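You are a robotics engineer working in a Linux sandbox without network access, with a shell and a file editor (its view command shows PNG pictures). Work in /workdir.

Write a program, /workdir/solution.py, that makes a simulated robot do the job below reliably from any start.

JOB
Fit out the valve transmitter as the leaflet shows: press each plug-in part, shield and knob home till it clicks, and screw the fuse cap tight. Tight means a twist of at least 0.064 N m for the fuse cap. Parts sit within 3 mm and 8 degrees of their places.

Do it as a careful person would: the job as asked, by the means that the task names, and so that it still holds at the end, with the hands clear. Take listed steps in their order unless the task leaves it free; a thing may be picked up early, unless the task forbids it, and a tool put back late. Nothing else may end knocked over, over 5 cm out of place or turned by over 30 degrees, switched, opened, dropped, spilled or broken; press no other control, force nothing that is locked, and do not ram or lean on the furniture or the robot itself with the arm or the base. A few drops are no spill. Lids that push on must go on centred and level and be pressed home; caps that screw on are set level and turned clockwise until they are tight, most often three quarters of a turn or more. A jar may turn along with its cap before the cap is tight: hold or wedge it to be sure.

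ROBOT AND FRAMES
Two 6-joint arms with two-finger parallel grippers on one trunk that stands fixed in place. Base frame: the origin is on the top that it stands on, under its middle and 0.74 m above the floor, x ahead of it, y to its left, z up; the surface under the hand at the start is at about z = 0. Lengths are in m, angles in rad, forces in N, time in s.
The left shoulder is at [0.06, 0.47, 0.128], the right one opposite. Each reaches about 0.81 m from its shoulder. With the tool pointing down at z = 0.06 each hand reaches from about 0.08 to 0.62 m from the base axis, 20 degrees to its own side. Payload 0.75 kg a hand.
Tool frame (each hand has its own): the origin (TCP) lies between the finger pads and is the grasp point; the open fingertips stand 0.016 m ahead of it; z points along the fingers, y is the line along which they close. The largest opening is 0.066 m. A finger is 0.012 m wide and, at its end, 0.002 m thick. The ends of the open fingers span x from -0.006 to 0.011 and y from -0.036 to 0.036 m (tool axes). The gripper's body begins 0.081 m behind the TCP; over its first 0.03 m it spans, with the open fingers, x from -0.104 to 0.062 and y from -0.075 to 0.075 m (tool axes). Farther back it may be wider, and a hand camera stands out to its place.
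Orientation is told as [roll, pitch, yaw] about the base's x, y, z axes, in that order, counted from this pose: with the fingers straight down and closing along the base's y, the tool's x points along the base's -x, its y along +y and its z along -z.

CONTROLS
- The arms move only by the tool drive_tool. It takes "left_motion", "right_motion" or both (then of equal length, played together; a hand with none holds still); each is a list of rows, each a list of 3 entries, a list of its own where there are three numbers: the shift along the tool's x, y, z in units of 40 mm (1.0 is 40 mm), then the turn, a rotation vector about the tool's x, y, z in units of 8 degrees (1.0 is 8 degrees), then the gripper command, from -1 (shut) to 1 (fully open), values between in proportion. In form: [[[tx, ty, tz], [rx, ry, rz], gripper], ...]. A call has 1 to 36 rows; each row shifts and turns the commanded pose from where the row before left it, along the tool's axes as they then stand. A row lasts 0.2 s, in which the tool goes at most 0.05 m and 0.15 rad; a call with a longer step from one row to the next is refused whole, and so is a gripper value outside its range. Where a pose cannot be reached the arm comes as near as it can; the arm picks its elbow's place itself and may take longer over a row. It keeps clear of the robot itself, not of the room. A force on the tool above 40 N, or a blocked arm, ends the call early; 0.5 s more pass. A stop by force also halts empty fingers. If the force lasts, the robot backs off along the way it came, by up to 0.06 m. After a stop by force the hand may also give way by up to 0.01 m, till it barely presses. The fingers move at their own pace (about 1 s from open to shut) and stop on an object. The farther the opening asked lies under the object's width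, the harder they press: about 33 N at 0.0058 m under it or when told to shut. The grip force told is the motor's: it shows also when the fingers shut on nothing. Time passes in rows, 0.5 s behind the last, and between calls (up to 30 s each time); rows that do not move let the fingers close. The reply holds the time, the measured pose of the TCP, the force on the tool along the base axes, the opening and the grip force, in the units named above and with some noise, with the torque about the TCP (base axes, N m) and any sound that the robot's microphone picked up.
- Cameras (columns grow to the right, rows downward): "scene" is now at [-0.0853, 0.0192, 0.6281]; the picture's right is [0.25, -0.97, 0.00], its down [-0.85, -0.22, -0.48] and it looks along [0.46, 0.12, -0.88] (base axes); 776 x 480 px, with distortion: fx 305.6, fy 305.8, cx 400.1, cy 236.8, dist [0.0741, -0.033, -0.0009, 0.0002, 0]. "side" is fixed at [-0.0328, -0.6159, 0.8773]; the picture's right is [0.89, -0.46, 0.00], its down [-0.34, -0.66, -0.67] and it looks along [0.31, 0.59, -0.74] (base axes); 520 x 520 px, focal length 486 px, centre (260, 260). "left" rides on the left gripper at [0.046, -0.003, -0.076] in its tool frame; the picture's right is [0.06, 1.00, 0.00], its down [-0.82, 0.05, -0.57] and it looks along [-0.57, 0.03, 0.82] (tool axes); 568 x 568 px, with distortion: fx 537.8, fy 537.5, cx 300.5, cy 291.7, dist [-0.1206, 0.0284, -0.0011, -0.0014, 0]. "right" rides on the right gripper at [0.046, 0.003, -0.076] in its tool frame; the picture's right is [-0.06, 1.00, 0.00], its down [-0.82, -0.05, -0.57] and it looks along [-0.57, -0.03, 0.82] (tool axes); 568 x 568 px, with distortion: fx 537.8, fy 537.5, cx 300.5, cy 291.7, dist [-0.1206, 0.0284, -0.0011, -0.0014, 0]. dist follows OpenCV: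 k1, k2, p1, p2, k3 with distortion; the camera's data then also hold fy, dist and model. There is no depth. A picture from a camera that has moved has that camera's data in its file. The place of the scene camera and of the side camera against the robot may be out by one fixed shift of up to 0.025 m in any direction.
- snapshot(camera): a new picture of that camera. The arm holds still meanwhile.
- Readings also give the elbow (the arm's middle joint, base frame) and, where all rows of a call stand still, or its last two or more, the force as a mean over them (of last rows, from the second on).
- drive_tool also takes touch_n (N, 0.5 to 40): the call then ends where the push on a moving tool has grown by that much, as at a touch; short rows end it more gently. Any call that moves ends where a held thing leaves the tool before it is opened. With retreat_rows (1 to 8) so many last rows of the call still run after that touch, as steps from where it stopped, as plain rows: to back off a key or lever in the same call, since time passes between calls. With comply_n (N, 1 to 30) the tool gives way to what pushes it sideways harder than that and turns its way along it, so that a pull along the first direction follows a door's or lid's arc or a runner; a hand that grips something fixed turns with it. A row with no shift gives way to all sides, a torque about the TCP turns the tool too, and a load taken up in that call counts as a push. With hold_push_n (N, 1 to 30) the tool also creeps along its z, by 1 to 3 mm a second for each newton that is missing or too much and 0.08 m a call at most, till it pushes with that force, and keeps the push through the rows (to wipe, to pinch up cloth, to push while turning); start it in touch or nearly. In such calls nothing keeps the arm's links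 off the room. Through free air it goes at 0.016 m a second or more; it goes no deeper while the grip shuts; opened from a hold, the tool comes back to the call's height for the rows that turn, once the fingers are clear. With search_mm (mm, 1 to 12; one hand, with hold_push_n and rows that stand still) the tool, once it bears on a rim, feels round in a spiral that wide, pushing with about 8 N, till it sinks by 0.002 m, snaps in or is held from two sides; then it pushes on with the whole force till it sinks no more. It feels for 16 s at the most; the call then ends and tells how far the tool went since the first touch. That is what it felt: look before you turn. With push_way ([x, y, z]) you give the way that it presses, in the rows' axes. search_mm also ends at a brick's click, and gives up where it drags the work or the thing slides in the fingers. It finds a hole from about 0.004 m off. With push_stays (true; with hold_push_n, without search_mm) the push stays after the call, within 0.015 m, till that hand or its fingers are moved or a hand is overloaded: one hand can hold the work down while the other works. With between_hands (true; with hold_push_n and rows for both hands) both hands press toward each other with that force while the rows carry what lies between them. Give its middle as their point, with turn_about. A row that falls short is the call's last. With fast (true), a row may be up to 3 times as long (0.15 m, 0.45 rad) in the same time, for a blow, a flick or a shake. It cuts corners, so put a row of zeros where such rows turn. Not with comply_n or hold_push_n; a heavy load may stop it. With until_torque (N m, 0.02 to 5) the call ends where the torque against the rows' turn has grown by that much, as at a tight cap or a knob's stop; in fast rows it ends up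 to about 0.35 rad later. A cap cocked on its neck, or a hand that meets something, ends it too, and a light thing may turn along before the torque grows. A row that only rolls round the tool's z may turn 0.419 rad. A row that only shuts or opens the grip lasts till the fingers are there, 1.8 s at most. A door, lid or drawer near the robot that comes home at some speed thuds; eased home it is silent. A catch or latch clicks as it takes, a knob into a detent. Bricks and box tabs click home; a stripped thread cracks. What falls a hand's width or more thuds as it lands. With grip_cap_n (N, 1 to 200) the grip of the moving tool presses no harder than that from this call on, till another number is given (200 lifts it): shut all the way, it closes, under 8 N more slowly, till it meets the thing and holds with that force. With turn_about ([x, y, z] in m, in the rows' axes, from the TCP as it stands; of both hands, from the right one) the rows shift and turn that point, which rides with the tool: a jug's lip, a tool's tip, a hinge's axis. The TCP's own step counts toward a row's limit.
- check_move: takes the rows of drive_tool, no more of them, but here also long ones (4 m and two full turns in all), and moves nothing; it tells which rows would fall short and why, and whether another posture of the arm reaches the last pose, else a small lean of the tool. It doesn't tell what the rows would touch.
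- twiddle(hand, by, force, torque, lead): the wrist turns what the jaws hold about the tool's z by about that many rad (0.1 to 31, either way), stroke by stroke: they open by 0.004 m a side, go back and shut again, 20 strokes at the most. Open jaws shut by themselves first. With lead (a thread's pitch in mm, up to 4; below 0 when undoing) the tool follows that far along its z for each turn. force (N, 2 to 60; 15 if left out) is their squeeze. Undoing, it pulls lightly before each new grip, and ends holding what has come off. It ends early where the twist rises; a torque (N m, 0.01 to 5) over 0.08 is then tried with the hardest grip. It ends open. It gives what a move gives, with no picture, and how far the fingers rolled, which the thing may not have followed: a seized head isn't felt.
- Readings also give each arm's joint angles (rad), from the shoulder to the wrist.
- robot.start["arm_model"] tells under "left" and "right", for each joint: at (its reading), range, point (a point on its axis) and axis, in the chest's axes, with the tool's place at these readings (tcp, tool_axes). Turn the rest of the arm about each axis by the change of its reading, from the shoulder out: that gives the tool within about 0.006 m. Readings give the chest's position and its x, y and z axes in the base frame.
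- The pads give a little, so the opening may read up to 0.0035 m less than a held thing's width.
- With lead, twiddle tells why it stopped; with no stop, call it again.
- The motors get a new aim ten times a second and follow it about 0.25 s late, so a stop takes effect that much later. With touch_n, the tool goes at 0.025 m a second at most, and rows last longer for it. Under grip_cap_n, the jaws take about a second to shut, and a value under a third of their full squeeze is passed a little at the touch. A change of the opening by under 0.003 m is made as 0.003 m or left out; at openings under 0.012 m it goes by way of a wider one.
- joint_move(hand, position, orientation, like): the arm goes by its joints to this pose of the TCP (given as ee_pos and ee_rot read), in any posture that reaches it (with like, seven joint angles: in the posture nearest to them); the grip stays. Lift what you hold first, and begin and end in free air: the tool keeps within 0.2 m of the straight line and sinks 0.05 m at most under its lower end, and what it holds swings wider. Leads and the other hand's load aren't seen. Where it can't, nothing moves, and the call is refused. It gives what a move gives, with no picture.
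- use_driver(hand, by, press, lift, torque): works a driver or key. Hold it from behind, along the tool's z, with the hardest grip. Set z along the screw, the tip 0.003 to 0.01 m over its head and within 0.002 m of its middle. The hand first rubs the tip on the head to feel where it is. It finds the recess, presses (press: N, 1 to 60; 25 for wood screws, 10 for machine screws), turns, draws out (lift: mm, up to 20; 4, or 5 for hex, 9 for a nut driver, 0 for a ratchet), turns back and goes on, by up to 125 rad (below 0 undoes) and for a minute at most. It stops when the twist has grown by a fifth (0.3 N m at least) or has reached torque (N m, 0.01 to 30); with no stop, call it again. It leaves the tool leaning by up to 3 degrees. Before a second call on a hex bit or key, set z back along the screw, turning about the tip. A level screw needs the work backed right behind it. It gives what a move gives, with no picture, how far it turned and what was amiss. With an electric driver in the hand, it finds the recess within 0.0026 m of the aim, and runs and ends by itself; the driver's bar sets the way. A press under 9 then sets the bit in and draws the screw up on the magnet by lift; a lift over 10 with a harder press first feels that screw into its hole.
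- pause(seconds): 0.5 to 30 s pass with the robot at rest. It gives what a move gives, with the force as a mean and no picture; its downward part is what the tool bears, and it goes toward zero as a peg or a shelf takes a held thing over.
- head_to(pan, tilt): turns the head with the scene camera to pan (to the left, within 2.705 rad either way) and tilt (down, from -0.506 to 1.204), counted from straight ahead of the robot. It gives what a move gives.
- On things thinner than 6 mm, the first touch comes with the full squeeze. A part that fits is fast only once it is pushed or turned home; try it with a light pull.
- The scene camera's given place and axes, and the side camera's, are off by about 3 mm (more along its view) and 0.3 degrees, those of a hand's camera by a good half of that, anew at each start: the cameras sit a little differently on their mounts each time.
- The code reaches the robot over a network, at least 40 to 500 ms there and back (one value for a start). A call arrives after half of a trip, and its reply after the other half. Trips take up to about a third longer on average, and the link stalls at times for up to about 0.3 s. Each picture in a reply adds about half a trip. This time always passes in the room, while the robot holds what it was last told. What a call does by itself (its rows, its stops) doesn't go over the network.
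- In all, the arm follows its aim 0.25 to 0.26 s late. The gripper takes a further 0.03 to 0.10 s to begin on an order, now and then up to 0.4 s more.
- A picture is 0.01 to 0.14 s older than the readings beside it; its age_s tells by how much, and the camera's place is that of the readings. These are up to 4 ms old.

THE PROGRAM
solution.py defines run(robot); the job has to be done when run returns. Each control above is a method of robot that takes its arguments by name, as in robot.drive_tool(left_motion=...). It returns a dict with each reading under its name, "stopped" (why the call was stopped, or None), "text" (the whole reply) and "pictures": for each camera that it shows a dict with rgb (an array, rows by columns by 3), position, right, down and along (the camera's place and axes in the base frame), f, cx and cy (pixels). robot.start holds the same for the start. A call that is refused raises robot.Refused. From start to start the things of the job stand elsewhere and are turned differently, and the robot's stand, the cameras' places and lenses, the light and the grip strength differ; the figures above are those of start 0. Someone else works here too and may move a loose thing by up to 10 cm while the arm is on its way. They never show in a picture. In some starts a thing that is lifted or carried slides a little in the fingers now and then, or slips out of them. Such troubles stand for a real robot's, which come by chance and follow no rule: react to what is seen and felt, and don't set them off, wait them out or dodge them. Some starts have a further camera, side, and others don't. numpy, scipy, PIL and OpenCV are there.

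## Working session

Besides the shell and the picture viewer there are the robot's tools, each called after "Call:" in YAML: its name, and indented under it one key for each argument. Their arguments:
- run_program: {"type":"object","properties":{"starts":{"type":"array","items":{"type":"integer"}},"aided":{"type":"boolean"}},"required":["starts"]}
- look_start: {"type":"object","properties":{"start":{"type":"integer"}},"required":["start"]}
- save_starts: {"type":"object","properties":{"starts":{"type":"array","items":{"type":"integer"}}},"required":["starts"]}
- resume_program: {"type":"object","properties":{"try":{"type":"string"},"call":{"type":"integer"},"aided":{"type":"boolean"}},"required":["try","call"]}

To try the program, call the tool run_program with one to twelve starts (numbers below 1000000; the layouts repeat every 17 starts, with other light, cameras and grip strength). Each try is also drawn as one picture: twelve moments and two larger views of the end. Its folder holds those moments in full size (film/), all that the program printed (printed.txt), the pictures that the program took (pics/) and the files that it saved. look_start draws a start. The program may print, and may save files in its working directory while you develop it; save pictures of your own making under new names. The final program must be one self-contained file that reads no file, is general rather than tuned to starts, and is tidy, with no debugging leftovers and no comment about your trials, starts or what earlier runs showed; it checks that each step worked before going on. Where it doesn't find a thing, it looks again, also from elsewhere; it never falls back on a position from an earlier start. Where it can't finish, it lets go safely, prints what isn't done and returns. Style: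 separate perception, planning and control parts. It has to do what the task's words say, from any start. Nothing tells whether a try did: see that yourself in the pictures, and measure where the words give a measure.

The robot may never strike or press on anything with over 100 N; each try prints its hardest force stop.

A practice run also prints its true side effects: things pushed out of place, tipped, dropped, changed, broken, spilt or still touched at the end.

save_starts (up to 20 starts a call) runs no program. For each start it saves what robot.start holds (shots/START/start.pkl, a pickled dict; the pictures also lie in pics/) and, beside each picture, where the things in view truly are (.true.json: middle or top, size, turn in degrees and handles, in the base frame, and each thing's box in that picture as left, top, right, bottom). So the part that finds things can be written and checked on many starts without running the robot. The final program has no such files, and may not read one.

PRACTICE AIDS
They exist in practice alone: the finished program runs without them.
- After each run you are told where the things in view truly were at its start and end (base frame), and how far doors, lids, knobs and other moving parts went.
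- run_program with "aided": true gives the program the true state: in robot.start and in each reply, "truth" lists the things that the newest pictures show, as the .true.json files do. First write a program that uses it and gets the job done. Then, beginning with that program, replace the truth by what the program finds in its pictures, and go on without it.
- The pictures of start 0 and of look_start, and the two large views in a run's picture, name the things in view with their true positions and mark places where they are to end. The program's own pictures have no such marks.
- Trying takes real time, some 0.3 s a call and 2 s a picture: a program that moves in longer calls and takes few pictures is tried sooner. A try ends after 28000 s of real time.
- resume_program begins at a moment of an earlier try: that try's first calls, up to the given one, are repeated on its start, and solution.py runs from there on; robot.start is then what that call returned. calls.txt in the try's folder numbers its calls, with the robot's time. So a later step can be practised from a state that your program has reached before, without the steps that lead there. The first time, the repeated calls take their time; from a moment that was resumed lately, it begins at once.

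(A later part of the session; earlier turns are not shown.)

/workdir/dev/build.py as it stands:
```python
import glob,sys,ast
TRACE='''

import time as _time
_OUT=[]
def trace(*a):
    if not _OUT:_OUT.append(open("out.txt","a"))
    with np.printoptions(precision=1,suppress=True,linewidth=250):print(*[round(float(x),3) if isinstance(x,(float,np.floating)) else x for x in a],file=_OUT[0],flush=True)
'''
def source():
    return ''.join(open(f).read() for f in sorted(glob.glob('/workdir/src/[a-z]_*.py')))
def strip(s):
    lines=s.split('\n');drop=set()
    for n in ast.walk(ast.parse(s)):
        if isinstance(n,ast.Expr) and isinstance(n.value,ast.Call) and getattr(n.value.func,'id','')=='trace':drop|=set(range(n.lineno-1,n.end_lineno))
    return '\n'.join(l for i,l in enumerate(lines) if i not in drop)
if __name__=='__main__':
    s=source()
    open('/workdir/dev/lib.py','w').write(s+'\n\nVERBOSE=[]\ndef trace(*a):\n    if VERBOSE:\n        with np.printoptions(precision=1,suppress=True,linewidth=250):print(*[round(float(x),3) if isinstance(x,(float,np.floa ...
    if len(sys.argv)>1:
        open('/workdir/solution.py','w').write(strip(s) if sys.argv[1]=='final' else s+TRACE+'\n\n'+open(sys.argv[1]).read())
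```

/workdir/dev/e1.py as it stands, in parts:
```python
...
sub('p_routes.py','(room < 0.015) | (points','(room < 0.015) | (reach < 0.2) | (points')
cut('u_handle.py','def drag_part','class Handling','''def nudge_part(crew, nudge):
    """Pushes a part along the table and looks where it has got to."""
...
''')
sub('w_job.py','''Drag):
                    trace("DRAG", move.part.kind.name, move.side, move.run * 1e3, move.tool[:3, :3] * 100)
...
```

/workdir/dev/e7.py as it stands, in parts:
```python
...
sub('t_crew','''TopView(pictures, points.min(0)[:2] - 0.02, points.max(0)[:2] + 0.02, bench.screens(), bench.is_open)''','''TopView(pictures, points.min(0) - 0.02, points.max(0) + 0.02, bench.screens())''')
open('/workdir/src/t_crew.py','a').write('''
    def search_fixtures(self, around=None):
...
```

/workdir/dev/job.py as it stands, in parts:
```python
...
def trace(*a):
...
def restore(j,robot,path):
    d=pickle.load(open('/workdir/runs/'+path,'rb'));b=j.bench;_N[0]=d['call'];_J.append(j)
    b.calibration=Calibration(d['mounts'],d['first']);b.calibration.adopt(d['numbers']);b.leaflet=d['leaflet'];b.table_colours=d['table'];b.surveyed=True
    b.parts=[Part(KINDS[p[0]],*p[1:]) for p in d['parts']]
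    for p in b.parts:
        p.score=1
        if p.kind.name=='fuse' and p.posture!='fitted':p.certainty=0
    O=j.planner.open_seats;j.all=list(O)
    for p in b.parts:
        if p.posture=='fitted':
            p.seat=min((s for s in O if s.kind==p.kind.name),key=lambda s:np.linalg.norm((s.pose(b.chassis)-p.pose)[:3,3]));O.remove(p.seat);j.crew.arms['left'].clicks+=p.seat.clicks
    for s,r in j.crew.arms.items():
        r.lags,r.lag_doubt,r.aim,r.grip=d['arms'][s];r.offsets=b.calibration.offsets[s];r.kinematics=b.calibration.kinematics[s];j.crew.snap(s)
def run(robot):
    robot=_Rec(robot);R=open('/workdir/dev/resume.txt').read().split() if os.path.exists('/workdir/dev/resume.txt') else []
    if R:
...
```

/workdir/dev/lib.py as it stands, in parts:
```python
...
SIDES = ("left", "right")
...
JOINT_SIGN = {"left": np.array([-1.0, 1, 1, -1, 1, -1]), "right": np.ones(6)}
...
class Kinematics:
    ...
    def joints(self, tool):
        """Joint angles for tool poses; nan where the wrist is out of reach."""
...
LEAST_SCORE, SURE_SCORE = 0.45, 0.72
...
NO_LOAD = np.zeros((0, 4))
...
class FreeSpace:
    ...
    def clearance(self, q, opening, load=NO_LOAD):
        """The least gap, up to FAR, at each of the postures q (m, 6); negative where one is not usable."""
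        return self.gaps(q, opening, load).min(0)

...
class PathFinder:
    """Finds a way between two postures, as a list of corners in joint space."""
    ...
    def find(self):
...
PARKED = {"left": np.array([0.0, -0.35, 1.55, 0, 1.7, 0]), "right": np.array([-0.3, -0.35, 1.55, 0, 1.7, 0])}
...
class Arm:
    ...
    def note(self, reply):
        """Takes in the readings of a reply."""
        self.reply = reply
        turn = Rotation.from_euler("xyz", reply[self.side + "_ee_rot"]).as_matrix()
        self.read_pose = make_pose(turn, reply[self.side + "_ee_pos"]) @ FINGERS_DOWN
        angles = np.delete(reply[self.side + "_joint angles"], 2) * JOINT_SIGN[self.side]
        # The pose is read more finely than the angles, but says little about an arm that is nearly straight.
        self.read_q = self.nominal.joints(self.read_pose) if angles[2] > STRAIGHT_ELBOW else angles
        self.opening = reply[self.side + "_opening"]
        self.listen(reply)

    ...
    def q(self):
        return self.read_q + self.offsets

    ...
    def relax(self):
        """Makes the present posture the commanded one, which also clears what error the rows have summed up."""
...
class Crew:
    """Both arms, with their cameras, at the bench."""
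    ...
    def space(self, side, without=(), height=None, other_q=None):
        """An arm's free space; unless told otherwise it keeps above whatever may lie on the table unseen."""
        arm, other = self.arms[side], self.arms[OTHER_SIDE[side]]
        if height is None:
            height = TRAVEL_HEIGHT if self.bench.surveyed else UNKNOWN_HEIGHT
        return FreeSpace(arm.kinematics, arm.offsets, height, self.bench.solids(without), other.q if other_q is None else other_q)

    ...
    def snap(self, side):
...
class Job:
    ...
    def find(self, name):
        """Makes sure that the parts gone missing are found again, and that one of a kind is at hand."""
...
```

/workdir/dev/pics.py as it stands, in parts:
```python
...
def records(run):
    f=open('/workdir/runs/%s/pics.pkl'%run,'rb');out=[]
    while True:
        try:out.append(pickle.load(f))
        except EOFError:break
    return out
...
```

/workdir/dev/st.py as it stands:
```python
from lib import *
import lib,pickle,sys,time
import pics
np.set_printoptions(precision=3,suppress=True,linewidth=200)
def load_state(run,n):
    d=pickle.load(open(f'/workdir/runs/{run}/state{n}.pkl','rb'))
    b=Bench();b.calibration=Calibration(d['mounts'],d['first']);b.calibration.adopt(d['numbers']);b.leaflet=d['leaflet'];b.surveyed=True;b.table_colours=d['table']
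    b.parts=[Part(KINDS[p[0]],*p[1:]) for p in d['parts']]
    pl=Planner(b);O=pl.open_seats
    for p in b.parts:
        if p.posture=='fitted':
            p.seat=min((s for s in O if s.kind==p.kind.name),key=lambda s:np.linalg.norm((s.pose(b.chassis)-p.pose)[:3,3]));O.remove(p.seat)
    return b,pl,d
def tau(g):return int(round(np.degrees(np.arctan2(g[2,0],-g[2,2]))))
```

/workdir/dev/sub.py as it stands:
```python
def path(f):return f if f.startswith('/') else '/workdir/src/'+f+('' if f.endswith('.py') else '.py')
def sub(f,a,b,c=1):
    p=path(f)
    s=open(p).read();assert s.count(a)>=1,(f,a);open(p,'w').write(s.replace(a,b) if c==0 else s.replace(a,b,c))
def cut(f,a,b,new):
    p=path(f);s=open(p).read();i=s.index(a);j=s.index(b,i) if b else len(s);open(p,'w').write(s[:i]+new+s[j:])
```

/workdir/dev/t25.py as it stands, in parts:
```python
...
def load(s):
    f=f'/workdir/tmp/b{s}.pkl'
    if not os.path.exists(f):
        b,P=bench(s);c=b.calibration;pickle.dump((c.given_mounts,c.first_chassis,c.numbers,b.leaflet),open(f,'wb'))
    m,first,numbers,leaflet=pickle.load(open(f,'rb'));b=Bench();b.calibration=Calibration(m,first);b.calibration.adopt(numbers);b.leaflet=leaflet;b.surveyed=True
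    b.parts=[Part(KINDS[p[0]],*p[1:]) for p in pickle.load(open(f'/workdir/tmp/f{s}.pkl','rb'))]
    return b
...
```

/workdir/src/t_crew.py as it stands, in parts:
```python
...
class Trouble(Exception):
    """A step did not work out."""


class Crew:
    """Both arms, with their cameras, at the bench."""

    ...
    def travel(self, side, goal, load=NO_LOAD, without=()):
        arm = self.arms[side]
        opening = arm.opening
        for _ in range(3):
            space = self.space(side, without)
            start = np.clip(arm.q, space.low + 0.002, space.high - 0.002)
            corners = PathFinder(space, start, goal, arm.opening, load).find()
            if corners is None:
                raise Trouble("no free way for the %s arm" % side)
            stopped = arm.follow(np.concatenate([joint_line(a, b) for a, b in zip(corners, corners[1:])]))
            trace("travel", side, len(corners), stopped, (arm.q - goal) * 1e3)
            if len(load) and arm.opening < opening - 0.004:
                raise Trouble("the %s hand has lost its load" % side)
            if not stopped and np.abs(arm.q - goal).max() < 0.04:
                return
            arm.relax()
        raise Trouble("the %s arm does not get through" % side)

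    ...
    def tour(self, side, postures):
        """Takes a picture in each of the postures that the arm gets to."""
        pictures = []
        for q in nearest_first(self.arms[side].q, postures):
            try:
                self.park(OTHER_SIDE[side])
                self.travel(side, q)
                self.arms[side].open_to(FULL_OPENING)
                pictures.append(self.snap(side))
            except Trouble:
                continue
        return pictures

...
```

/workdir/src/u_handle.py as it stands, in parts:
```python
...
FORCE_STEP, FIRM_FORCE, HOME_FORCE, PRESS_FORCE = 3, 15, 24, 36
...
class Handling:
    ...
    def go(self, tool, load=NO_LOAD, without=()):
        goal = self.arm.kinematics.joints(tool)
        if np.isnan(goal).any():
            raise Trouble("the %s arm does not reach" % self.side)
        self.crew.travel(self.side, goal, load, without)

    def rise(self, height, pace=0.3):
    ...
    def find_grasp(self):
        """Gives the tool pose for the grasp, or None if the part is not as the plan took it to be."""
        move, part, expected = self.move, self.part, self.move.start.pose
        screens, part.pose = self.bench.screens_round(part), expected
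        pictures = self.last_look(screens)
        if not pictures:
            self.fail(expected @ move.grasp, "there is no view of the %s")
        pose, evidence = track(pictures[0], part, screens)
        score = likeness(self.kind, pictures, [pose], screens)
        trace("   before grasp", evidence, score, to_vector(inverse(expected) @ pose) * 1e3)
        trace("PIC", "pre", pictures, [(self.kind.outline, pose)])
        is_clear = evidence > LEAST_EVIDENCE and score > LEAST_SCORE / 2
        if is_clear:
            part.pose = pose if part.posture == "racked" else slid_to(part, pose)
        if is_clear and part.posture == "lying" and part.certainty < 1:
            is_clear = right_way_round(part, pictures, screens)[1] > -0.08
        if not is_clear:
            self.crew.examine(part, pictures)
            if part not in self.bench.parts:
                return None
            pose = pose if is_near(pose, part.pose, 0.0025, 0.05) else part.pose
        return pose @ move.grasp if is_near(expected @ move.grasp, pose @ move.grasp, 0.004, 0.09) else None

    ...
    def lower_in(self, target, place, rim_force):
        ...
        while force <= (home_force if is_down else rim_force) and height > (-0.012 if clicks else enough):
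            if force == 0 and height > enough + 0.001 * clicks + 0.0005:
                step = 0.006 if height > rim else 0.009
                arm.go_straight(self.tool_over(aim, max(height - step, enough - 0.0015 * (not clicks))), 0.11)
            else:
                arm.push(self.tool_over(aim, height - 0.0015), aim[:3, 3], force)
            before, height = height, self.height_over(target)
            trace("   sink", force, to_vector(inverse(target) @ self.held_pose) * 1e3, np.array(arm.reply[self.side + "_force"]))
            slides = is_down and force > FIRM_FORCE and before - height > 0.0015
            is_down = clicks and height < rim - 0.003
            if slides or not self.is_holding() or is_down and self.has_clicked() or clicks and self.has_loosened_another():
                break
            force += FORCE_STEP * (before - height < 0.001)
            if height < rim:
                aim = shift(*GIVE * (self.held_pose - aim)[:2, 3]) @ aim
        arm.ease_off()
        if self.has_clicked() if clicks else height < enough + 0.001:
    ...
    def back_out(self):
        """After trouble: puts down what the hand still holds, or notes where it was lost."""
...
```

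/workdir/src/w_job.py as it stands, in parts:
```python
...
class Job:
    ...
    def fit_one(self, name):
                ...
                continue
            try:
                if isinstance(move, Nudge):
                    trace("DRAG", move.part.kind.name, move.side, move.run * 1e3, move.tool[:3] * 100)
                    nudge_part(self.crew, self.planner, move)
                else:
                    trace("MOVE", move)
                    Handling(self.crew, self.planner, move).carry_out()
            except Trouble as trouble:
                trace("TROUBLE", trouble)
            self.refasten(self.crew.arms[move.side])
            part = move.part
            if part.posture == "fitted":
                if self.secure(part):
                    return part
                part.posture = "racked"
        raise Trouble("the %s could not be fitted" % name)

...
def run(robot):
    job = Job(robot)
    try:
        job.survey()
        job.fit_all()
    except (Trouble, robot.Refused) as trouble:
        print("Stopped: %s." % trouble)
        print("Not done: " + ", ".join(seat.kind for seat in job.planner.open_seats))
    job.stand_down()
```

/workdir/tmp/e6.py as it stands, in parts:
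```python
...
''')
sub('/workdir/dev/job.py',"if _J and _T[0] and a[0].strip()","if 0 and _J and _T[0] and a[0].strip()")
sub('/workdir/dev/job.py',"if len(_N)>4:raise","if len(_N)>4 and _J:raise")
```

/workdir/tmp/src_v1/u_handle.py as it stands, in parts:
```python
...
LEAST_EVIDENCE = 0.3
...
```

```bash
cd /workdir; export OMP_NUM_THREADS=1; cat > tmp/e.py <<'E'
import sys;sys.path.insert(0,'dev')
from sub import *
sub('u_handle.py','''        is_clear = evidence > LEAST_EVIDENCE and score > LEAST_SCORE / 2
''','''        lengthways = abs((pose - expected)[:3, 3] @ expected[:3, Z])    # windings and plates can feign a shift this way
        is_clear = evidence > LEAST_EVIDENCE and score > LEAST_SCORE / 2 and lengthways < 0.003
''')
sub('u_handle.py','slides = is_down and force > FIRM_FORCE and before - height > 0.0015','slides = force > FIRM_FORCE and before - height > 0.0015 and height < -0.001')
sub('/workdir/dev/job.py',"r.kinematics=b.calibration.kinematics[s];j.crew.snap(s)","r.kinematics=b.calibration.kinematics[s]\n        if r.aim is None:r.relax()\n        j.crew.snap(s)")
E
python tmp/e.py; python dev/build.py dev/job.py; cd dev; cat > t76.py <<'E'
from st import *
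run='043_start133';b,pl,d=load_state(run,14)
R={r[0]['n']:r for r in pics.records(run)}
W=R[1017][2][0].copy();W[:3,3]=(.2312,-.2607,.0105)
d['parts']=[p if p[0]!='red crystal' else (p[0],W,'racked',1.0,1.0) for p in d['parts']]
d['call']=1024;d['arms']={s:(a[0],a[1],None,g) for (s,a),g in zip(d['arms'].items(),(d['arms']['left'][3],2*35/66-1))}
pickle.dump(d,open('/workdir/runs/%s/state14b.pkl'%run,'wb'));print(W)
E
python t76.py; sed -n 1020,1027p ../runs/043_start133/calls.txt; echo "043_start133/state14b.pkl 14 15" > resume.txt
```

```text
[[ 0.706 -0.708  0.001  0.231]
 [ 0.708  0.706  0.001 -0.261]
 [-0.001  0.     1.     0.011]
 [ 0.     0.     0.     1.   ]]
1020 2402.1 s drive_tool
1021 2403.9 s drive_tool
1022 2405.5 s drive_tool
1023 2406.7 s drive_tool
1024 2409.1 s drive_tool
1025 2414.7 s drive_tool
1026 2416.3 s drive_tool
1027 2416.6 s snapshot
```

Call:
resume_program:
  try: "runs/043_start133"
  call: 1024
  aided: true

```text
start 133: the program ran to its end; ended at 2674 s after 123 calls; force stops 0; side effects: none; picture: runs/045_start133/film.png
truly, at the start (base frame, m): anode cooler middle [0.431, 0.145, 0.009], turned -90.0 degrees; anode cooler middle [0.177, 0.433, 0.009], turned -83.0 degrees; cartridge fuse middle [0.379, -0.247, 0.019], turned -33.0 degrees; output valve middle [0.438, 0.372, 0.018], turned 3.0 degrees; output valve middle [0.294, 0.496, 0.018], turned -132.0 degrees; tank coil middle [0.509, 0.259, 0.015], turned -136.0 degrees; antenna relay middle [0.127, 0.203, 0.014], turned 170.0 degrees; small valve middle [0.449, 0.001, 0.01], turned -56.0 degrees; valve shield middle [0.391, -0.483, 0.016], turned -152.0 degrees; small valve middle [0.084, -0.07, 0.01], turned 27.0 degrees; valve shield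 middle [0.445, -0.078, 0.016], turned 85.0 degrees; small valve middle [0.495, -0.366, 0.01], turned -175.0 degrees; valve shield middle [0.411, -0.394, 0.016], turned 124.0 degrees; red crystal middle [0.237, -0.437, 0.005], turned -72.0 degrees; yellow crystal middle [0.309, -0.387, 0.005], turned 127.0 degrees; blue crystal middle [0.247, -0.39, 0.005], turned -106.0 degrees
truly, at the end (base frame, m): anode cooler middle [0.354, -0.009, 0.153], turned -17.0 degrees; anode cooler middle [0.354, 0.058, 0.153], turned 7.0 degrees; cartridge fuse middle [0.286, 0.164, 0.069], turned -76.0 degrees; output valve middle [0.354, -0.008, 0.102], turned 27.0 degrees; output valve middle [0.354, 0.058, 0.102], turned 27.0 degrees; tank coil middle [0.354, -0.074, 0.084], turned 87.0 degrees; antenna relay middle [0.286, 0.112, 0.072], turned 179.0 degrees; valve shield middle [0.292, 0.058, 0.08], turned 62.0 degrees; small valve middle [0.292, 0.0, 0.077], turned -123.0 degrees; valve shield middle [0.292, 0.0, 0.08], turned -147.0 degrees; small valve middle [0.292, 0.058, 0.077], turned -108.0 degrees; valve shield middle [0.292, -0.058, 0.08], turned -133.0 degrees; red crystal middle [0.236, 0.158, 0.064], turned -90.0 degrees; yellow crystal middle [0.236, 0.108, 0.064], turned -90.0 degrees; blue crystal middle [0.247, -0.39, 0.005], turned -106.0 degrees; fuse cap middle [0.286, 0.164, 0.081], turned -164.0 degrees
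```

```bash
cd /workdir; rm dev/resume.txt; grep -v "settle\|travel\|track\|sink" runs/045_start133/out.txt | cut -c1-150 | head -32
```

```text
STEP 17 red crystal #1028 clicks 0
MOVE #1028 t=2411.4 red crystal racked [ 231.2 -260.7   22.5] right tau -30 [-0. -2. 33.] -> fitted [234.3 157.3  54. ] cost 13.306 25.0 25.0 cpu 7
   before grasp 0.313 0.122 [ -0.1  -5.1  -0.   -5.2  18.5 561.2]
   TRUE pre #1031 [-2.8  2.2 -3.5] (42, -41.0) 1.15
   examine red crystal 0.749 3
MOVE #1035 t=2436.5 red crystal racked [ 229.2 -263.4   19.4] right tau 40 [ 7.  0. 33.] -> racked [ 231.2 -260.7   10.5] cost 31.131 35.0 35.0 cpu 19
   before grasp 0.573 0.636 [ -0.    0.3  -0.4  35.7  15.9 -47.4]
   TRUE pre #1037 [ 1.5  0.2 -0.8] (42, -41.0) 43.05
   shut 17.8 19.0 [-0.6 -1.  -0.5] [-0.4 -0.9 -0.5]
   in hand 0.456 [-0.4 -0.1 -0.4 -0.5  1.4  0.2]
   in hand 0.456 [-0.2 -0.1 -0.4 -0.5  1.3  0.3]
   TRUE ref #1046 [ 1.1  0.3 -0.3] (40, -39.0) 42.978
   slide 0.0 [0. 0.] 0.232 0.232 0.261 down [0.1 1. ]
   in hand 0.293 [-0.4  0.7 -1.   4.8  2.  -1.1]
   TRUE held #1048 [ 1.5  0.3 -1. ] (41, -39.0) 43.434
   slide 0.0 [0. 0.] 0.235 0.235 0.287 down [-0.6  0.8]
   in hand 0.429 [-0.4  0.7 -0.9  3.8  1.8 -1.4]
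   TRUE held #1050 [2.  0.7 0.6] (2, -46.0) 0.075
   chassis [0. 0.] 0.0 0
   hover [-0.7  0.1 10.3 -0.7 -0.1 -1. ]
   OUTCOME home [ 231.2 -260.7   10.5]
   let go
MOVE #1058 t=2486.4 red crystal racked [ 231.2 -260.7   22.5] right tau -30 [-0. -2. 33.] -> fitted [234.3 157.3  54. ] cost 13.303 25.0 25.0 cpu 21
   before grasp 0.61 0.731 [ -1.3  -0.7  -0.2   2.5  13.4 -12. ]
   TRUE pre #1061 [ 2.1  1.  -1.3] (0, -46.0) 0.779
   shut 7.9 9.0 [-0.7 -0.5  0.4] [-0.8 -0.6  0.5]
   in hand 0.344 [-0.5  0.4  0.2  0.1  3.3 -1.4]
   in hand 0.344 [-0.5  0.4  0.2  0.1  3.2 -1.4]
   TRUE ref #1071 [ 1.4  0.8 -1.6] (2, -46.0) 1.019
   slide 0.0 [0. 0.] 0.372 0.372 0.372 down [0.5 0.9]
   in hand 0.552 [ 0.1  0.1 -0.2  0.   0.3  0.4]
   TRUE held #1073 [ 2.6  0.9 -1. ] (2, -46.0) 0.803
```

```bash
cd /workdir; for s in 121 125 129 131 132; do echo "== $s"; grep -v "settle\|travel\|track" runs/043_start$s/out.txt | grep -B4 -A4 "HEARD pop" | cut -c1-100; done; grep -n "cooler" src/*.py | cut -c1-200
```

```text
== 121
   in hand 0.626 [-0.1  0.  -0.1 -0.8  0.2  0. ]
   TRUE held #350 [ 0.2  2.5 -1.1] (0, -17.0) 0.49
   chassis [0. 0.] 0.0 0
   hover [ 0.9 -0.3 12.4 -0.1 -2.5 -0. ]
   HEARD pop
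   sink 0 [-0.9 -0.1  4.3 -0.1  3.4 -1.7] [-4.9  4.8 -4.3]
   HEARD snap
   OUTCOME home [403.2 -59.7 144.5]
   let go
== 125
   in hand 0.53 [ 0.3 -0.1  0.5  0.1  0.   0. ]
   TRUE held #242 [-2.3 -1.7 -1.3] (0, 133.0) 0.095
   chassis [ 0.4 -0.2] 0.725 190
   hover [-0.5  0.1 13.1  1.8 -1.2  0.7]
   HEARD pop
   sink 0 [-1.  -0.   7.8  2.2  3.8  1.2] [ 1.2 -0.8  0.6]
   sink 0 [-1.1 -1.   3.3 -2.2  1.1  0.4] [ 0.3 -1.3 -1.4]
   OUTCOME home [355.9  -6.3 144.5]
   HEARD snap
== 129
   chassis [ 0.1 -0.1] 0.689 60
   hover [ 0.7 -0.1 13.6 -1.1 -3.7 -0.7]
   sink 0 [-0.2 -0.4  7.3 -2.   0.2 -2.9] [-0.5  0.1 -1.9]
   sink 0 [-0.  -0.3  4.8 -2.   0.2 -2.7] [-0.1 -0.3 -1.4]
   HEARD pop
   OUTCOME home [401.7 -55.2 144.5]
   HEARD snap
   let go
   seated cooler 1.131 [  0.7  -0.7   0.6 -34.4  -8.7   0. ]
== 131
   chassis [0. 0.] 0.0 0
   hover [ 0.4 -0.  14.6 -0.7 -3.8 -0. ]
   sink 0 [-0.8 -0.5  8.7  0.1  1.2 -1.7] [ 0.2 -1.1 -0.3]
   sink 0 [-0.1  0.1  6.3  0.8 -1.8 -1.4] [-1.5  2.4 -2.5]
   HEARD pop
   OUTCOME home [407.6 -55.5 144.5]
   HEARD snap
   let go
   seated cooler 0.821 [ 0.5  0.9  0.7 19.3 -7.2  0. ]
== 132
   TRUE held #269 [ 3.  -1.7  1.3] (0, 10.0) 0.215
   chassis [-0.7  1.3] 0.775 139
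   hover [-1.   0.3 12.1 -0.7  1.6  1.2]
   sink 0 [ 1.4  0.   6.9 -0.7 -6.5  1. ] [ 5.1 -6.2  3.1]
   HEARD pop
   sink 0 [ 0.6  0.1  8.1  2.9 -1.5  0.3] [-3.7  5.1 -3.5]
   HEARD snap
   OUTCOME blocked [401.4   9.9 144.5]
   slide 4.5 [ 0.5 -1.5] 0.368 0.203 0.37 down [0.4 0.9]
src/e_parts.py:92:    cooler = turned_outline([(13, 1), (13, 18.2)], [(13, 0), (13, 1.8), (13, 16.4), (13, 18.2)], [(13, 0, 18.2)])
src/e_parts.py:103:        Kind("cooler", (13, 13), 18.2, 0, True, False, cooler, [(16, 18, SILVER)], marks_on(cooler, rings=[(6, 0)])),
src/e_parts.py:118:PART_COUNTS = {name: 1 for name in KINDS} | {"output valve": 2, "cooler": 2, "small valve": 3, "shield": 3, "knob": 2}
src/e_parts.py:192:HOLDS = {"coil": (3, 58, (31, 31)), "output valve": (28, 73, (36, 36)), "cooler": (2, 18, (25.8, 25.8)),
src/e_parts.py:197:PRESSES = {"coil": (60, 12), "output valve": (85, 14), "cooler": (18, 12), "small valve": (45, 9), "shield": (59.5, 18),
src/e_parts.py:233:    seats += [Seat("cooler", *socket[:2], 93.5, 103.3, clicks=False) for socket in OUTPUT_SOCKETS]
src/i_detect.py:14:USUAL_MATCH = {"coil": 0.56, "output valve": 0.54, "cooler": 0.56, "small valve": 0.44, "fuse": 0.45}
src/p_routes.py:11:STANDS_ALONE = ("shield", "cooler", "fuse cap", "knob")
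src/u_handle.py:319:        if self.kind.name == "cooler":
```

```bash
cd /workdir; grep -v "travel\|track" runs/043_start132/out.txt | grep -B9 -A3 "do not get down" | cut -c1-170; grep -v "travel\|track\|settle" runs/043_start133/out.txt | grep -B7 -A5 "has been moved\|missed the small" | cut -c1-150
```

```text
   STOPPED out of reach
   settle [-0.2  1.4  9.4 -7.8  6.9  8.9] [  11.8  -42.3  -15.9 -109.3   24.4  117.3]
   STOPPED out of reach
   settle [  0.    1.5   9.8 -11.3   3.1  13.1] [  11.   -43.5  -14.6 -101.3   24.1  104.1]
   STOPPED out of reach
   settle [  0.1   1.5   9.8 -11.3   3.   14.1] [  10.9  -42.9  -15.  -100.8   24.6  102.6]
   STOPPED out of reach
   settle [  0.1   1.4   9.8 -11.3   3.   14.1] [  10.4  -42.6  -15.2 -100.6   24.8  102. ]
   STOPPED out of reach
TROUBLE the fingers do not get down to the coil
MOVE #134 t=398.1 coil lying [326.6 365.7  15. ] left tau 50 [ 8.  0. 54.] -> fitted [ 401.7 -122.1   57. ] cost 12.625 47.0 47.0 cpu 85
   before grasp 0.677 1.045 [ 0.4 -0.2 -0.5  1.2  4.4 -0. ]
   TRUE pre #137 [ 2.4 -1.8 -0.4] (90, -9.0) 89.947
   before grasp 0.432 0.915 [ 0.6 -0.1 -2.   2.9 -3.6  0. ]
   TRUE pre #266 [ 2.2 -1.4 -0.6] (90, -175.0) 90.628
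   way round small valve 0.08 0.906 0.78
   shut 19.4 21.0 [-0.6  0.3 -0.6] [-0.4  0.3 -0.3]
   in hand 0.294 [ 0.8  0.1 -0.4 -0.1 -1.  -0. ]
   in hand 0.275 [ 0.2  0.2  0.1 -1.3  1.5 -0. ]
   TRUE ref #275 [ 1.6 -1.3  0.1] (90, -174.0) 90.569
TROUBLE the small valve has been moved
MOVE #277 t=723.1 small valve lying [ 493.1 -367.8   10. ] right tau 40 [10.   0.  30.9] -> fitted [290.2  57.3  56.5] cost 12.479 37.0 37.0 cpu 139
   before grasp 0.427 0.913 [ 0.4 -0.  -0.5  0.6 -3.1  0. ]
   TRUE pre #280 [ 2.2 -1.9 -0.3] (90, -175.0) 90.6
   way round small valve 0.089 0.919 0.768
   shut 19.4 21.0 [ 0.8 -0.6  1.2] [ 0.8 -0.5  1.3]
--
   let go
STEP 7 small valve #372 clicks 0
MOVE #372 t=952.4 small valve lying [449.7   2.1  10.4] right tau -100 [-12.    0.   11.9] -> lying [ 274.3 -500.    10.5] cost 23.76 37.0 37.0 cpu 18
   before grasp 0.502 0.813 [ 0.1  0.6  0.3 13.4 -2.3  0. ]
   TRUE pre #376 [ 1.9  0.3 -0.4] (90, -56.0) 89.526
   way round small valve 0.502 0.805 0.711
   shut 0.0 21.0 [-1.  -0.2 -0.9] [-1.  -0.2 -0.5]
TROUBLE the fingers have missed the small valve
MOVE #386 t=986.6 small valve lying [449.8   2.5  10.4] right tau -105 [-10.    0.   35.7] -> lying [ 274.3 -500.    10.5] cost 26.433 37.0 37.0 cpu 1
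   before grasp 0.101 0.019 [  0.   -1.1   8.7 585.1  -0.7  -4.5]
   way round small valve 0.718 1.011 0.849
   examine small valve 1.011 3
MOVE #394 t=1015.8 small valve lying [460.2  56.    9.7] left tau -95 [-8.   0.  16.6] -> lying [446.3 443.1  10.5] cost 33.02 37.0 37.0 cpu 214
```

```bash
cd /workdir; grep -v "track" runs/043_start132/out.txt | grep -A9 "^MOVE #119" | cut -c1-170; grep -c "out of reach" runs/04[123]_start*/out.txt | grep -v ":0"; cat src/o_grasps.py
```

```text
MOVE #119 t=360.4 coil lying [326.  365.8  15. ] left tau -55 [-6.  0. 54.] -> fitted [ 401.7 -122.1   57. ] cost 12.271 47.0 47.0 cpu 81
travel right 2 None [ 2.6 -2.6 -1.5 -1.8  2.   3.9]
travel left 2 None [  8.5  -3.7   0.9  10.2  -8.5 -13.4]
   before grasp 0.605 0.945 [ 0.1  0.  -0.6  0.9  3.4  0. ]
   TRUE pre #122 [ 2.9 -2.2  0.3] (90, -9.0) 90.378
   way round coil 0.256 0.944 0.921
   STOPPED out of reach
   settle [-0.2  1.4  9.4 -7.8  6.9  8.9] [  11.8  -42.3  -15.9 -109.3   24.4  117.3]
   STOPPED out of reach
   settle [  0.    1.5   9.8 -11.3   3.1  13.1] [  11.   -43.5  -14.6 -101.3   24.1  104.1]
runs/042_start107/out.txt:2
runs/043_start132/out.txt:5


# ======================================================================
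# Planning: how to hold a part
# ======================================================================

FINGER_CORNERS = np.array([(x, 0, z) for z, least, most, _ in FINGER for x in (least, most)])
LEAST_GAP = 0.0008
LEAST_RISE = 0.036
# How a fingertip may be set beside a part, least and most: its height as a share of the part's, the gap between them,
# how far it is off the line of the push, and the tool's turn, roll and tilt.
TOUCH_RANGE = np.array([(0.3, 0.002, -0.3, -np.pi, -0.7, -1.0), (0.85, 0.008, 0.3, np.pi, 0.7, 1.0)])


def pad_points(step=0.001, border=0.0015):
    """Points on the part of a finger's face that can be relied on to hold."""
    heights = np.arange(FINGER[0, 0] - border, -0.012, -step)
    least, most = (np.interp(-heights, -FINGER[:, 0], FINGER[:, column]) for column in (1, 2))
    return np.array([(x, 0, z) for z, a, b in zip(heights, least, most) for x in np.arange(a + border, b - border, step)])


PAD = pad_points()


@dataclass
class Grasps:
    """Ways to hold a kind of part: tool poses in its frame, the width held and how badly each one holds."""
    poses: np.ndarray
    widths: np.ndarray
    costs: np.ndarray
    press_costs: np.ndarray     # how badly it suits pressing the part home


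def hold_costs(kind, across, poses):
    """How badly the pads hold in each tool pose, and how far they are off the axis; across is the half width there."""
    bottom, top, _ = HOLDS[kind.name]
    pads = move_points(poses, PAD) / MM
    touch = (np.abs(pads[..., X]) < (1.0 if kind.is_round else across - 1)) & (pads[..., Z] > bottom) & (pads[..., Z] < top)
    count = touch.sum(1) + 1e-9
    centre = (pads * touch[..., None]).sum(1) / count[:, None]
    lever = (np.linalg.norm(pads - centre[:, None], axis=2) * touch).sum(1) / count
    costs = 6 / np.clip(lever, 0.1, 4.5) + 0.02 * np.abs(centre[:, Z] - 0.6 * kind.height)
    return np.where(lever > 1.2, costs, np.inf), np.abs(centre[:, X])


@functools.cache
def grasps_of(name):
    """For each tilt of the tool and each height on the part, the best hold, and the best that spares a table under it."""
    kind, rows = KINDS[name], []
    heights = np.arange(-12, kind.height + 14, max(2.5, kind.height / 10))
    x, z = np.meshgrid(np.arange(-18, 18.1), heights)
    for way, width in enumerate(HOLDS[name][2][:1 if kind.half[X] == kind.half[Y] else 2]):
        for tilt in np.arange(-145, 146, 5) * DEG:
            poses = shift(x.ravel() * MM, 0, z.ravel() * MM) @ spin(Y, tilt) @ FINGERS_DOWN
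            costs, off_axis = hold_costs(kind, kind.half[way], poses)
            for ledge in part_solids(kind, np.eye(4))[1:]:
                costs[ledge.distance(move_points(poses, FINGER_CORNERS + (0, width / 2 * MM, 0))).min(1) < 0.004] = np.inf
            merits = (costs + 0.25 * off_axis).reshape(x.shape)
            beyond = (-np.sign(tilt + 1e-9) * move_points(poses, FINGER_CORNERS)[..., X] / MM).max(1)
            sparing = np.where(beyond.reshape(x.shape) < kind.half[way] - 1.5, merits, np.inf)
            chosen = {row * x.shape[1] + table[row].argmin() for table in (merits, sparing)
                      for row in range(len(heights)) if table[row].min() < 5.5}
            rows += [(spin(Z, way * np.pi / 2) @ poses[i], width * MM, costs[i] + 0.1 * off_axis[i],
                      0.15 * off_axis[i] + 0.3 * (tilt / (60 * DEG)) ** 2) for i in sorted(chosen)]
    return Grasps(*(np.array(column) for column in zip(*rows)))


def fingertip_poses():
    """Tool poses, tilted by various amounts, with the lowest edge of the fingertips at the origin; and the tilts."""
    tilts = np.arange(-50, 51, 10) * DEG
    poses = spin(Y, tilts) @ FINGERS_DOWN
    tips = np.array([(0, 0, FINGER[0, 0]), (FINGER[0, 2], 0, FINGER[0, 0])])
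    touching = np.where(tilts[:, None] == 0, tips.mean(0), tips[move_points(poses, tips)[..., Z].argmin(1)])
    return poses @ shift(*-touching.T), tilts


def presses_of(kind):
    """Ways to set the fingertips on top of a part in its seat."""
    height, opening = PRESSES[kind.name]
    poses, tilts = fingertip_poses()
    return Grasps(shift(z=height * MM) @ poses, np.full(len(tilts), opening * MM), 2 * tilts ** 2, 2 * tilts ** 2)


def touches_of(part, run, choices, aside):
    """Tool poses with a fingertip beside a part that is to be pushed; aside is which open finger it is, 0 for shut ones."""
    height, gap, askew, turn, roll, tilt = choices.T
    ways = spin(Z, askew)[:, :3, :3] @ unit(run)
    spots = part.middle * (1, 1, 0) + 2 * part.middle[Z] * height[:, None] * UP - 0.08 * ways
    for _ in range(8):
        spots += ways * (np.min([solid.distance(spots) for solid in part.solids()], axis=0) - gap)[:, None]
    tip = shift(FINGER[0, 1:3].mean(), aside * (FULL_OPENING + FINGER[0, 3]) / 2, FINGER[0, 0])
    return shift(*spots.T) @ spin(Z, turn) @ spin(X, roll) @ spin(Y, tilt) @ FINGERS_DOWN @ inverse(tip)


def setback_costs(side, tools, setbacks):
    """What speaks against tool poses that are like those at which something went wrong."""
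    unlike = [np.linalg.norm((tools - tool)[:, :3] * (3, 3, 3, 25), axis=(1, 2)) for its_side, tool in setbacks if its_side == side]
    return 5 * np.exp(-np.square(unlike)).sum(0)


def like_turns(kind, finely=False):
    """The turns about its axis that leave a part looking the same."""
    count = (48 if finely else 24) if kind.is_round else 4 if kind.half[X] == kind.half[Y] else 2
    return spin(Z, np.arange(count) * 2 * np.pi / count)


@dataclass(eq=False)
class Place:
    """Somewhere that a part is, or may be put."""
    pose: np.ndarray
    posture: str
    lift: float = 0.0           # how far the part has to rise to be free
    lowest: float = -1.0        # the least height on the part that the fingers may reach down to
    cost: float = 0.0
    slant: float = 0.1          # how far from level the fingers may close
    seat: Seat = None


@dataclass
class Stance:
    """An arm at a part: the part's pose, turned about its axis to suit, and how to come and go."""
    pose: np.ndarray
    opening: float
    rise: float
    way: np.ndarray     # the shift for each unit of height: straight up, unless that leads too near the arm's foot

    def raised(self, tool, height=None):
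        return shift(*self.way * (self.rise if height is None else height)) @ tool


class Access:
    """For each grasp, what it costs one arm to be at a part in some place; hopeful until `check` is called."""

    def __init__(self, space, kind, place, grasps, setbacks=()):
        self.space, self.grasps, self.checked = space, grasps, False
        self.turned = place.pose @ like_turns(kind, place.posture == "lying")
        closing, pointing = (grasps.poses[:, :3, axis] @ self.turned[:, Z, :3].T for axis in (Y, Z))
        corners = move_points(grasps.poses, FINGER_CORNERS)
        usable = (np.abs(closing) < place.slant) & (pointing < 0.05) & (corners[..., Z].min(1) > place.lowest)[:, None]
        self.grasp, self.turn = np.nonzero(usable)
        tools = self.turned[self.turn] @ grasps.poses[self.grasp]
        top = max(solid.pose[Z, 3] + solid.extent[Z] for solid in part_solids(kind, place.pose))
        tips = move_points(tools, FINGER_CORNERS[:6])[..., Z].min(1, initial=np.inf)
        self.rises = np.maximum(top - tips + 0.012, max(place.lift + 0.016, LEAST_RISE))
        outward, level = (tools[:, :3, 3] - SHOULDER[space.side]) * (1, 1, 0), unit(np.cross(tools[:, :3, Y], UP))
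        lean = np.clip((0.17 - np.linalg.norm(outward, axis=1)) / 0.05, 0, 0.8) * (level * unit(outward)).sum(1)
        self.ways = UP + lean[:, None] * level
        self.q = space.kinematics.joints(tools)
        above = space.kinematics.joints(shift(*self.ways.T * self.rises) @ tools)
        room = np.minimum(space.joint_room(self.q), space.joint_room(above))
        if lean.any():
            room = np.minimum(room, 12 * np.minimum(space.guard_gap(above), space.guard_gap((self.q + above) / 2)))
        q = np.nan_to_num(self.q, nan=1.0)
        costs = 0.1 / np.maximum(room, 1e-3) + 8 * closing[usable] ** 2 + 0.15 * q[:, 3] ** 2 + 0.03 * q[:, 5] ** 2
        costs += 0.3 / np.maximum(q[:, 2] - 0.2, 0.05) ** 2 + setback_costs(space.side, tools, setbacks)
        self.choices = np.where(room > 0.025, costs, np.inf)
        self.openings = np.zeros(len(costs))
        self.costs = self.least(self.choices + 0.6)

    def least(self, choices):
        costs = np.full(len(self.grasps.costs), np.inf)
        np.minimum.at(costs, self.grasp, choices)
        return costs

    def check(self, wanted=None):
        """Takes in how near the hand comes to other things; grasps that are not wanted are given up."""
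        left = np.isfinite(self.choices) & (True if wanted is None else wanted[self.grasp])
        tightness = np.full(len(left), np.inf)
        widths = self.grasps.widths[self.grasp]
        for width, (spare, penalty) in itertools.product(np.unique(widths), ((0.016, 0), (0.008, 1), (0.005, 3))):
            index = np.flatnonzero(left & (widths == width))
            gap, tip_gap = self.space.gaps(self.q[index], width + spare)
            cost = np.where((gap > LEAST_GAP) & (tip_gap > LEAST_GAP), penalty + 0.008 / np.maximum(gap, 1e-4), np.inf)
            self.openings[index[cost < tightness[index]]] = width + spare
            tightness[index] = np.minimum(tightness[index], cost)
            left[index] = (cost > penalty + 2.5) & (gap > -0.006) & (tip_gap > -0.003)
        self.choices = self.choices + tightness
        self.costs, self.checked = self.least(self.choices), True

    def stance(self, grasp):
        best = np.where(self.grasp == grasp, self.choices, np.inf).argmin()
        return Stance(self.turned[self.turn[best]], self.openings[best], self.rises[best], self.ways[best])
```

Call:
save_starts:
  starts: [2000,2001,2002,2003,2004,2005,2006,2007,2008,2009,2010,2011,2012,2013,2014,2015,2016,2017,2018,2019]

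```text
shots/2000: start.pkl, pics/000_scene.true.json, pics/000_right.true.json, pics/000_left.true.json, pics/000_side.true.json
shots/2001: start.pkl, pics/000_scene.true.json, pics/000_right.true.json, pics/000_left.true.json, pics/000_side.true.json
shots/2002: start.pkl, pics/000_scene.true.json, pics/000_right.true.json, pics/000_left.true.json, pics/000_side.true.json
shots/2003: start.pkl, pics/000_scene.true.json, pics/000_right.true.json, pics/000_left.true.json, pics/000_side.true.json
shots/2004: start.pkl, pics/000_scene.true.json, pics/000_right.true.json, pics/000_left.true.json, pics/000_side.true.json
shots/2005: start.pkl, pics/000_scene.true.json, pics/000_right.true.json, pics/000_left.true.json, pics/000_side.true.json
shots/2006: start.pkl, pics/000_scene.true.json, pics/000_right.true.json, pics/000_left.true.json, pics/000_side.true.json
shots/2007: start.pkl, pics/000_scene.true.json, pics/000_right.true.json, pics/000_left.true.json, pics/000_side.true.json
shots/2008: start.pkl, pics/000_scene.true.json, pics/000_right.true.json, pics/000_left.true.json, pics/000_side.true.json
shots/2009: start.pkl, pics/000_scene.true.json, pics/000_right.true.json, pics/000_left.true.json, pics/000_side.true.json
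shots/2010: start.pkl, pics/000_scene.true.json, pics/000_right.true.json, pics/000_left.true.json, pics/000_side.true.json
shots/2011: start.pkl, pics/000_scene.true.json, pics/000_right.true.json, pics/000_left.true.json, pics/000_side.true.json
shots/2012: start.pkl, pics/000_scene.true.json, pics/000_right.true.json, pics/000_left.true.json, pics/000_side.true.json
shots/2013: start.pkl, pics/000_scene.true.json, pics/000_right.true.json, pics/000_left.true.json, pics/000_side.true.json
shots/2014: start.pkl, pics/000_scene.true.json, pics/000_right.true.json, pics/000_left.true.json, pics/000_side.true.json
shots/2015: start.pkl, pics/000_scene.true.json, pics/000_right.true.json, pics/000_left.true.json, pics/000_side.true.json
shots/2016: start.pkl, pics/000_scene.true.json, pics/000_right.true.json, pics/000_left.true.json, pics/000_side.true.json
shots/2017: start.pkl, pics/000_scene.true.json, pics/000_right.true.json, pics/000_left.true.json, pics/000_side.true.json
shots/2018: start.pkl, pics/000_scene.true.json, pics/000_right.true.json, pics/000_left.true.json, pics/000_side.true.json
shots/2019: start.pkl, pics/000_scene.true.json, pics/000_right.true.json, pics/000_left.true.json, pics/000_side.true.json
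```

```bash
cd /workdir/dev; export OMP_NUM_THREADS=1 OPENBLAS_NUM_THREADS=1; cat > t77.py <<'E'
from st import *
import glob,types
for f in sorted(glob.glob('../shots/*/start.pkl'),key=lambda f:int(f.split('/')[2])):
    d=pickle.load(open(f,'rb'));r=types.SimpleNamespace(start=d);c=Crew(r);out=[]
    for s in SIDES:
        a=c.arms[s];sp=c.space(s);q=a.q;ang=np.delete(d[s+'_joint angles'],2)*JOINT_SIGN[s]
        st=np.clip(q,sp.low+.002,sp.high-.002);t=time.time();w=PathFinder(sp,st,PARKED[s],a.opening,NO_LOAD).find()
        gap=sp.clearance(st[None],a.opening)[0]
        if w is None or np.abs(st-q).max()>1e-6 or np.abs(ang-q).max()>.01 or gap<.012 or len(w)>2 or q[2]<.6:out.append('%s q%s dq%.3f gap%.3f way %s'%(s,q.round(2),np.abs(ang-q).max(),gap,w and len(w)))
        a.read_q=PARKED[s]
    if out:print(f.split('/')[2],*out)
print(len(glob.glob('../shots/*/start.pkl')))
E
python t77.py
```

```text
4 right q[0.97 0.79 0.29 0.   2.08 0.97] dq0.000 gap0.034 way 2
119 right q[0.97 0.8  0.27 0.   2.08 0.97] dq0.000 gap0.033 way 2
2006 right q[0.96 0.67 0.52 0.   1.97 0.96] dq0.002 gap0.036 way 2
38
```

```bash
cd /workdir; export OMP_NUM_THREADS=1; cat > tmp/e.py <<'E'
import sys;sys.path.insert(0,'dev')
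from sub import *
sub('t_crew.py','''    """A step did not work out."""
''','''    """A step did not work out."""


MISHAPS = (Trouble, ValueError)     # the second where the readings leave a computation without an answer
''')
sub('t_crew.py','''        opening = arm.opening
        for _ in range(3):
''','''        opening = arm.opening
        if np.isnan(goal).any():
            raise Trouble("the %s arm does not reach" % side)
        for _ in range(3):
''')
sub('u_handle.py','''        goal = self.arm.kinematics.joints(tool)
        if np.isnan(goal).any():
            raise Trouble("the %s arm does not reach" % self.side)
        self.crew.travel(self.side, goal, load, without)
''','''        self.crew.travel(self.side, self.arm.kinematics.joints(tool), load, without)
''')
sub('u_handle.py','''        except Trouble:
            self.back_out()
''','''        except MISHAPS:
            self.back_out()
''')
sub('w_job.py','''            except Trouble as trouble:
                trace("TROUBLE", trouble)
''','''            except MISHAPS as trouble:
                print("Trying again: %s." % trouble)
                trace("TROUBLE", repr(trouble) if isinstance(trouble, ValueError) else trouble)
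''')
sub('w_job.py','except (Trouble, robot.Refused) as trouble','except (*MISHAPS, robot.Refused) as trouble')
E
python tmp/e.py; python dev/build.py dev/job.py; cat dev/build.py; ls dev/resume.txt
```

```text
import glob,sys,ast
TRACE='''

import time as _time
_OUT=[]
def trace(*a):
    if not _OUT:_OUT.append(open("out.txt","a"))
    with np.printoptions(precision=1,suppress=True,linewidth=250):print(*[round(float(x),3) if isinstance(x,(float,np.floating)) else x for x in a],file=_OUT[0],flush=True)
'''
def source():
    return ''.join(open(f).read() for f in sorted(glob.glob('/workdir/src/[a-z]_*.py')))
def strip(s):
    lines=s.split('\n');drop=set()
    for n in ast.walk(ast.parse(s)):
        if isinstance(n,ast.Expr) and isinstance(n.value,ast.Call) and getattr(n.value.func,'id','')=='trace':drop|=set(range(n.lineno-1,n.end_lineno))
    return '\n'.join(l for i,l in enumerate(lines) if i not in drop)
if __name__=='__main__':
    s=source()
    open('/workdir/dev/lib.py','w').write(s+'\n\nVERBOSE=[]\ndef trace(*a):\n    if VERBOSE:\n        with np.printoptions(precision=1,suppress=True,linewidth=250):print(*[round(float(x),3) if isinstance(x,(float,np.floating)) else x for x in a])\n')
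    if len(sys.argv)>1:
        open('/workdir/solution.py','w').write(strip(s) if sys.argv[1]=='final' else s+TRACE+'\n\n'+open(sys.argv[1]).read())
ls: cannot access 'dev/resume.txt': No such file or directory
```

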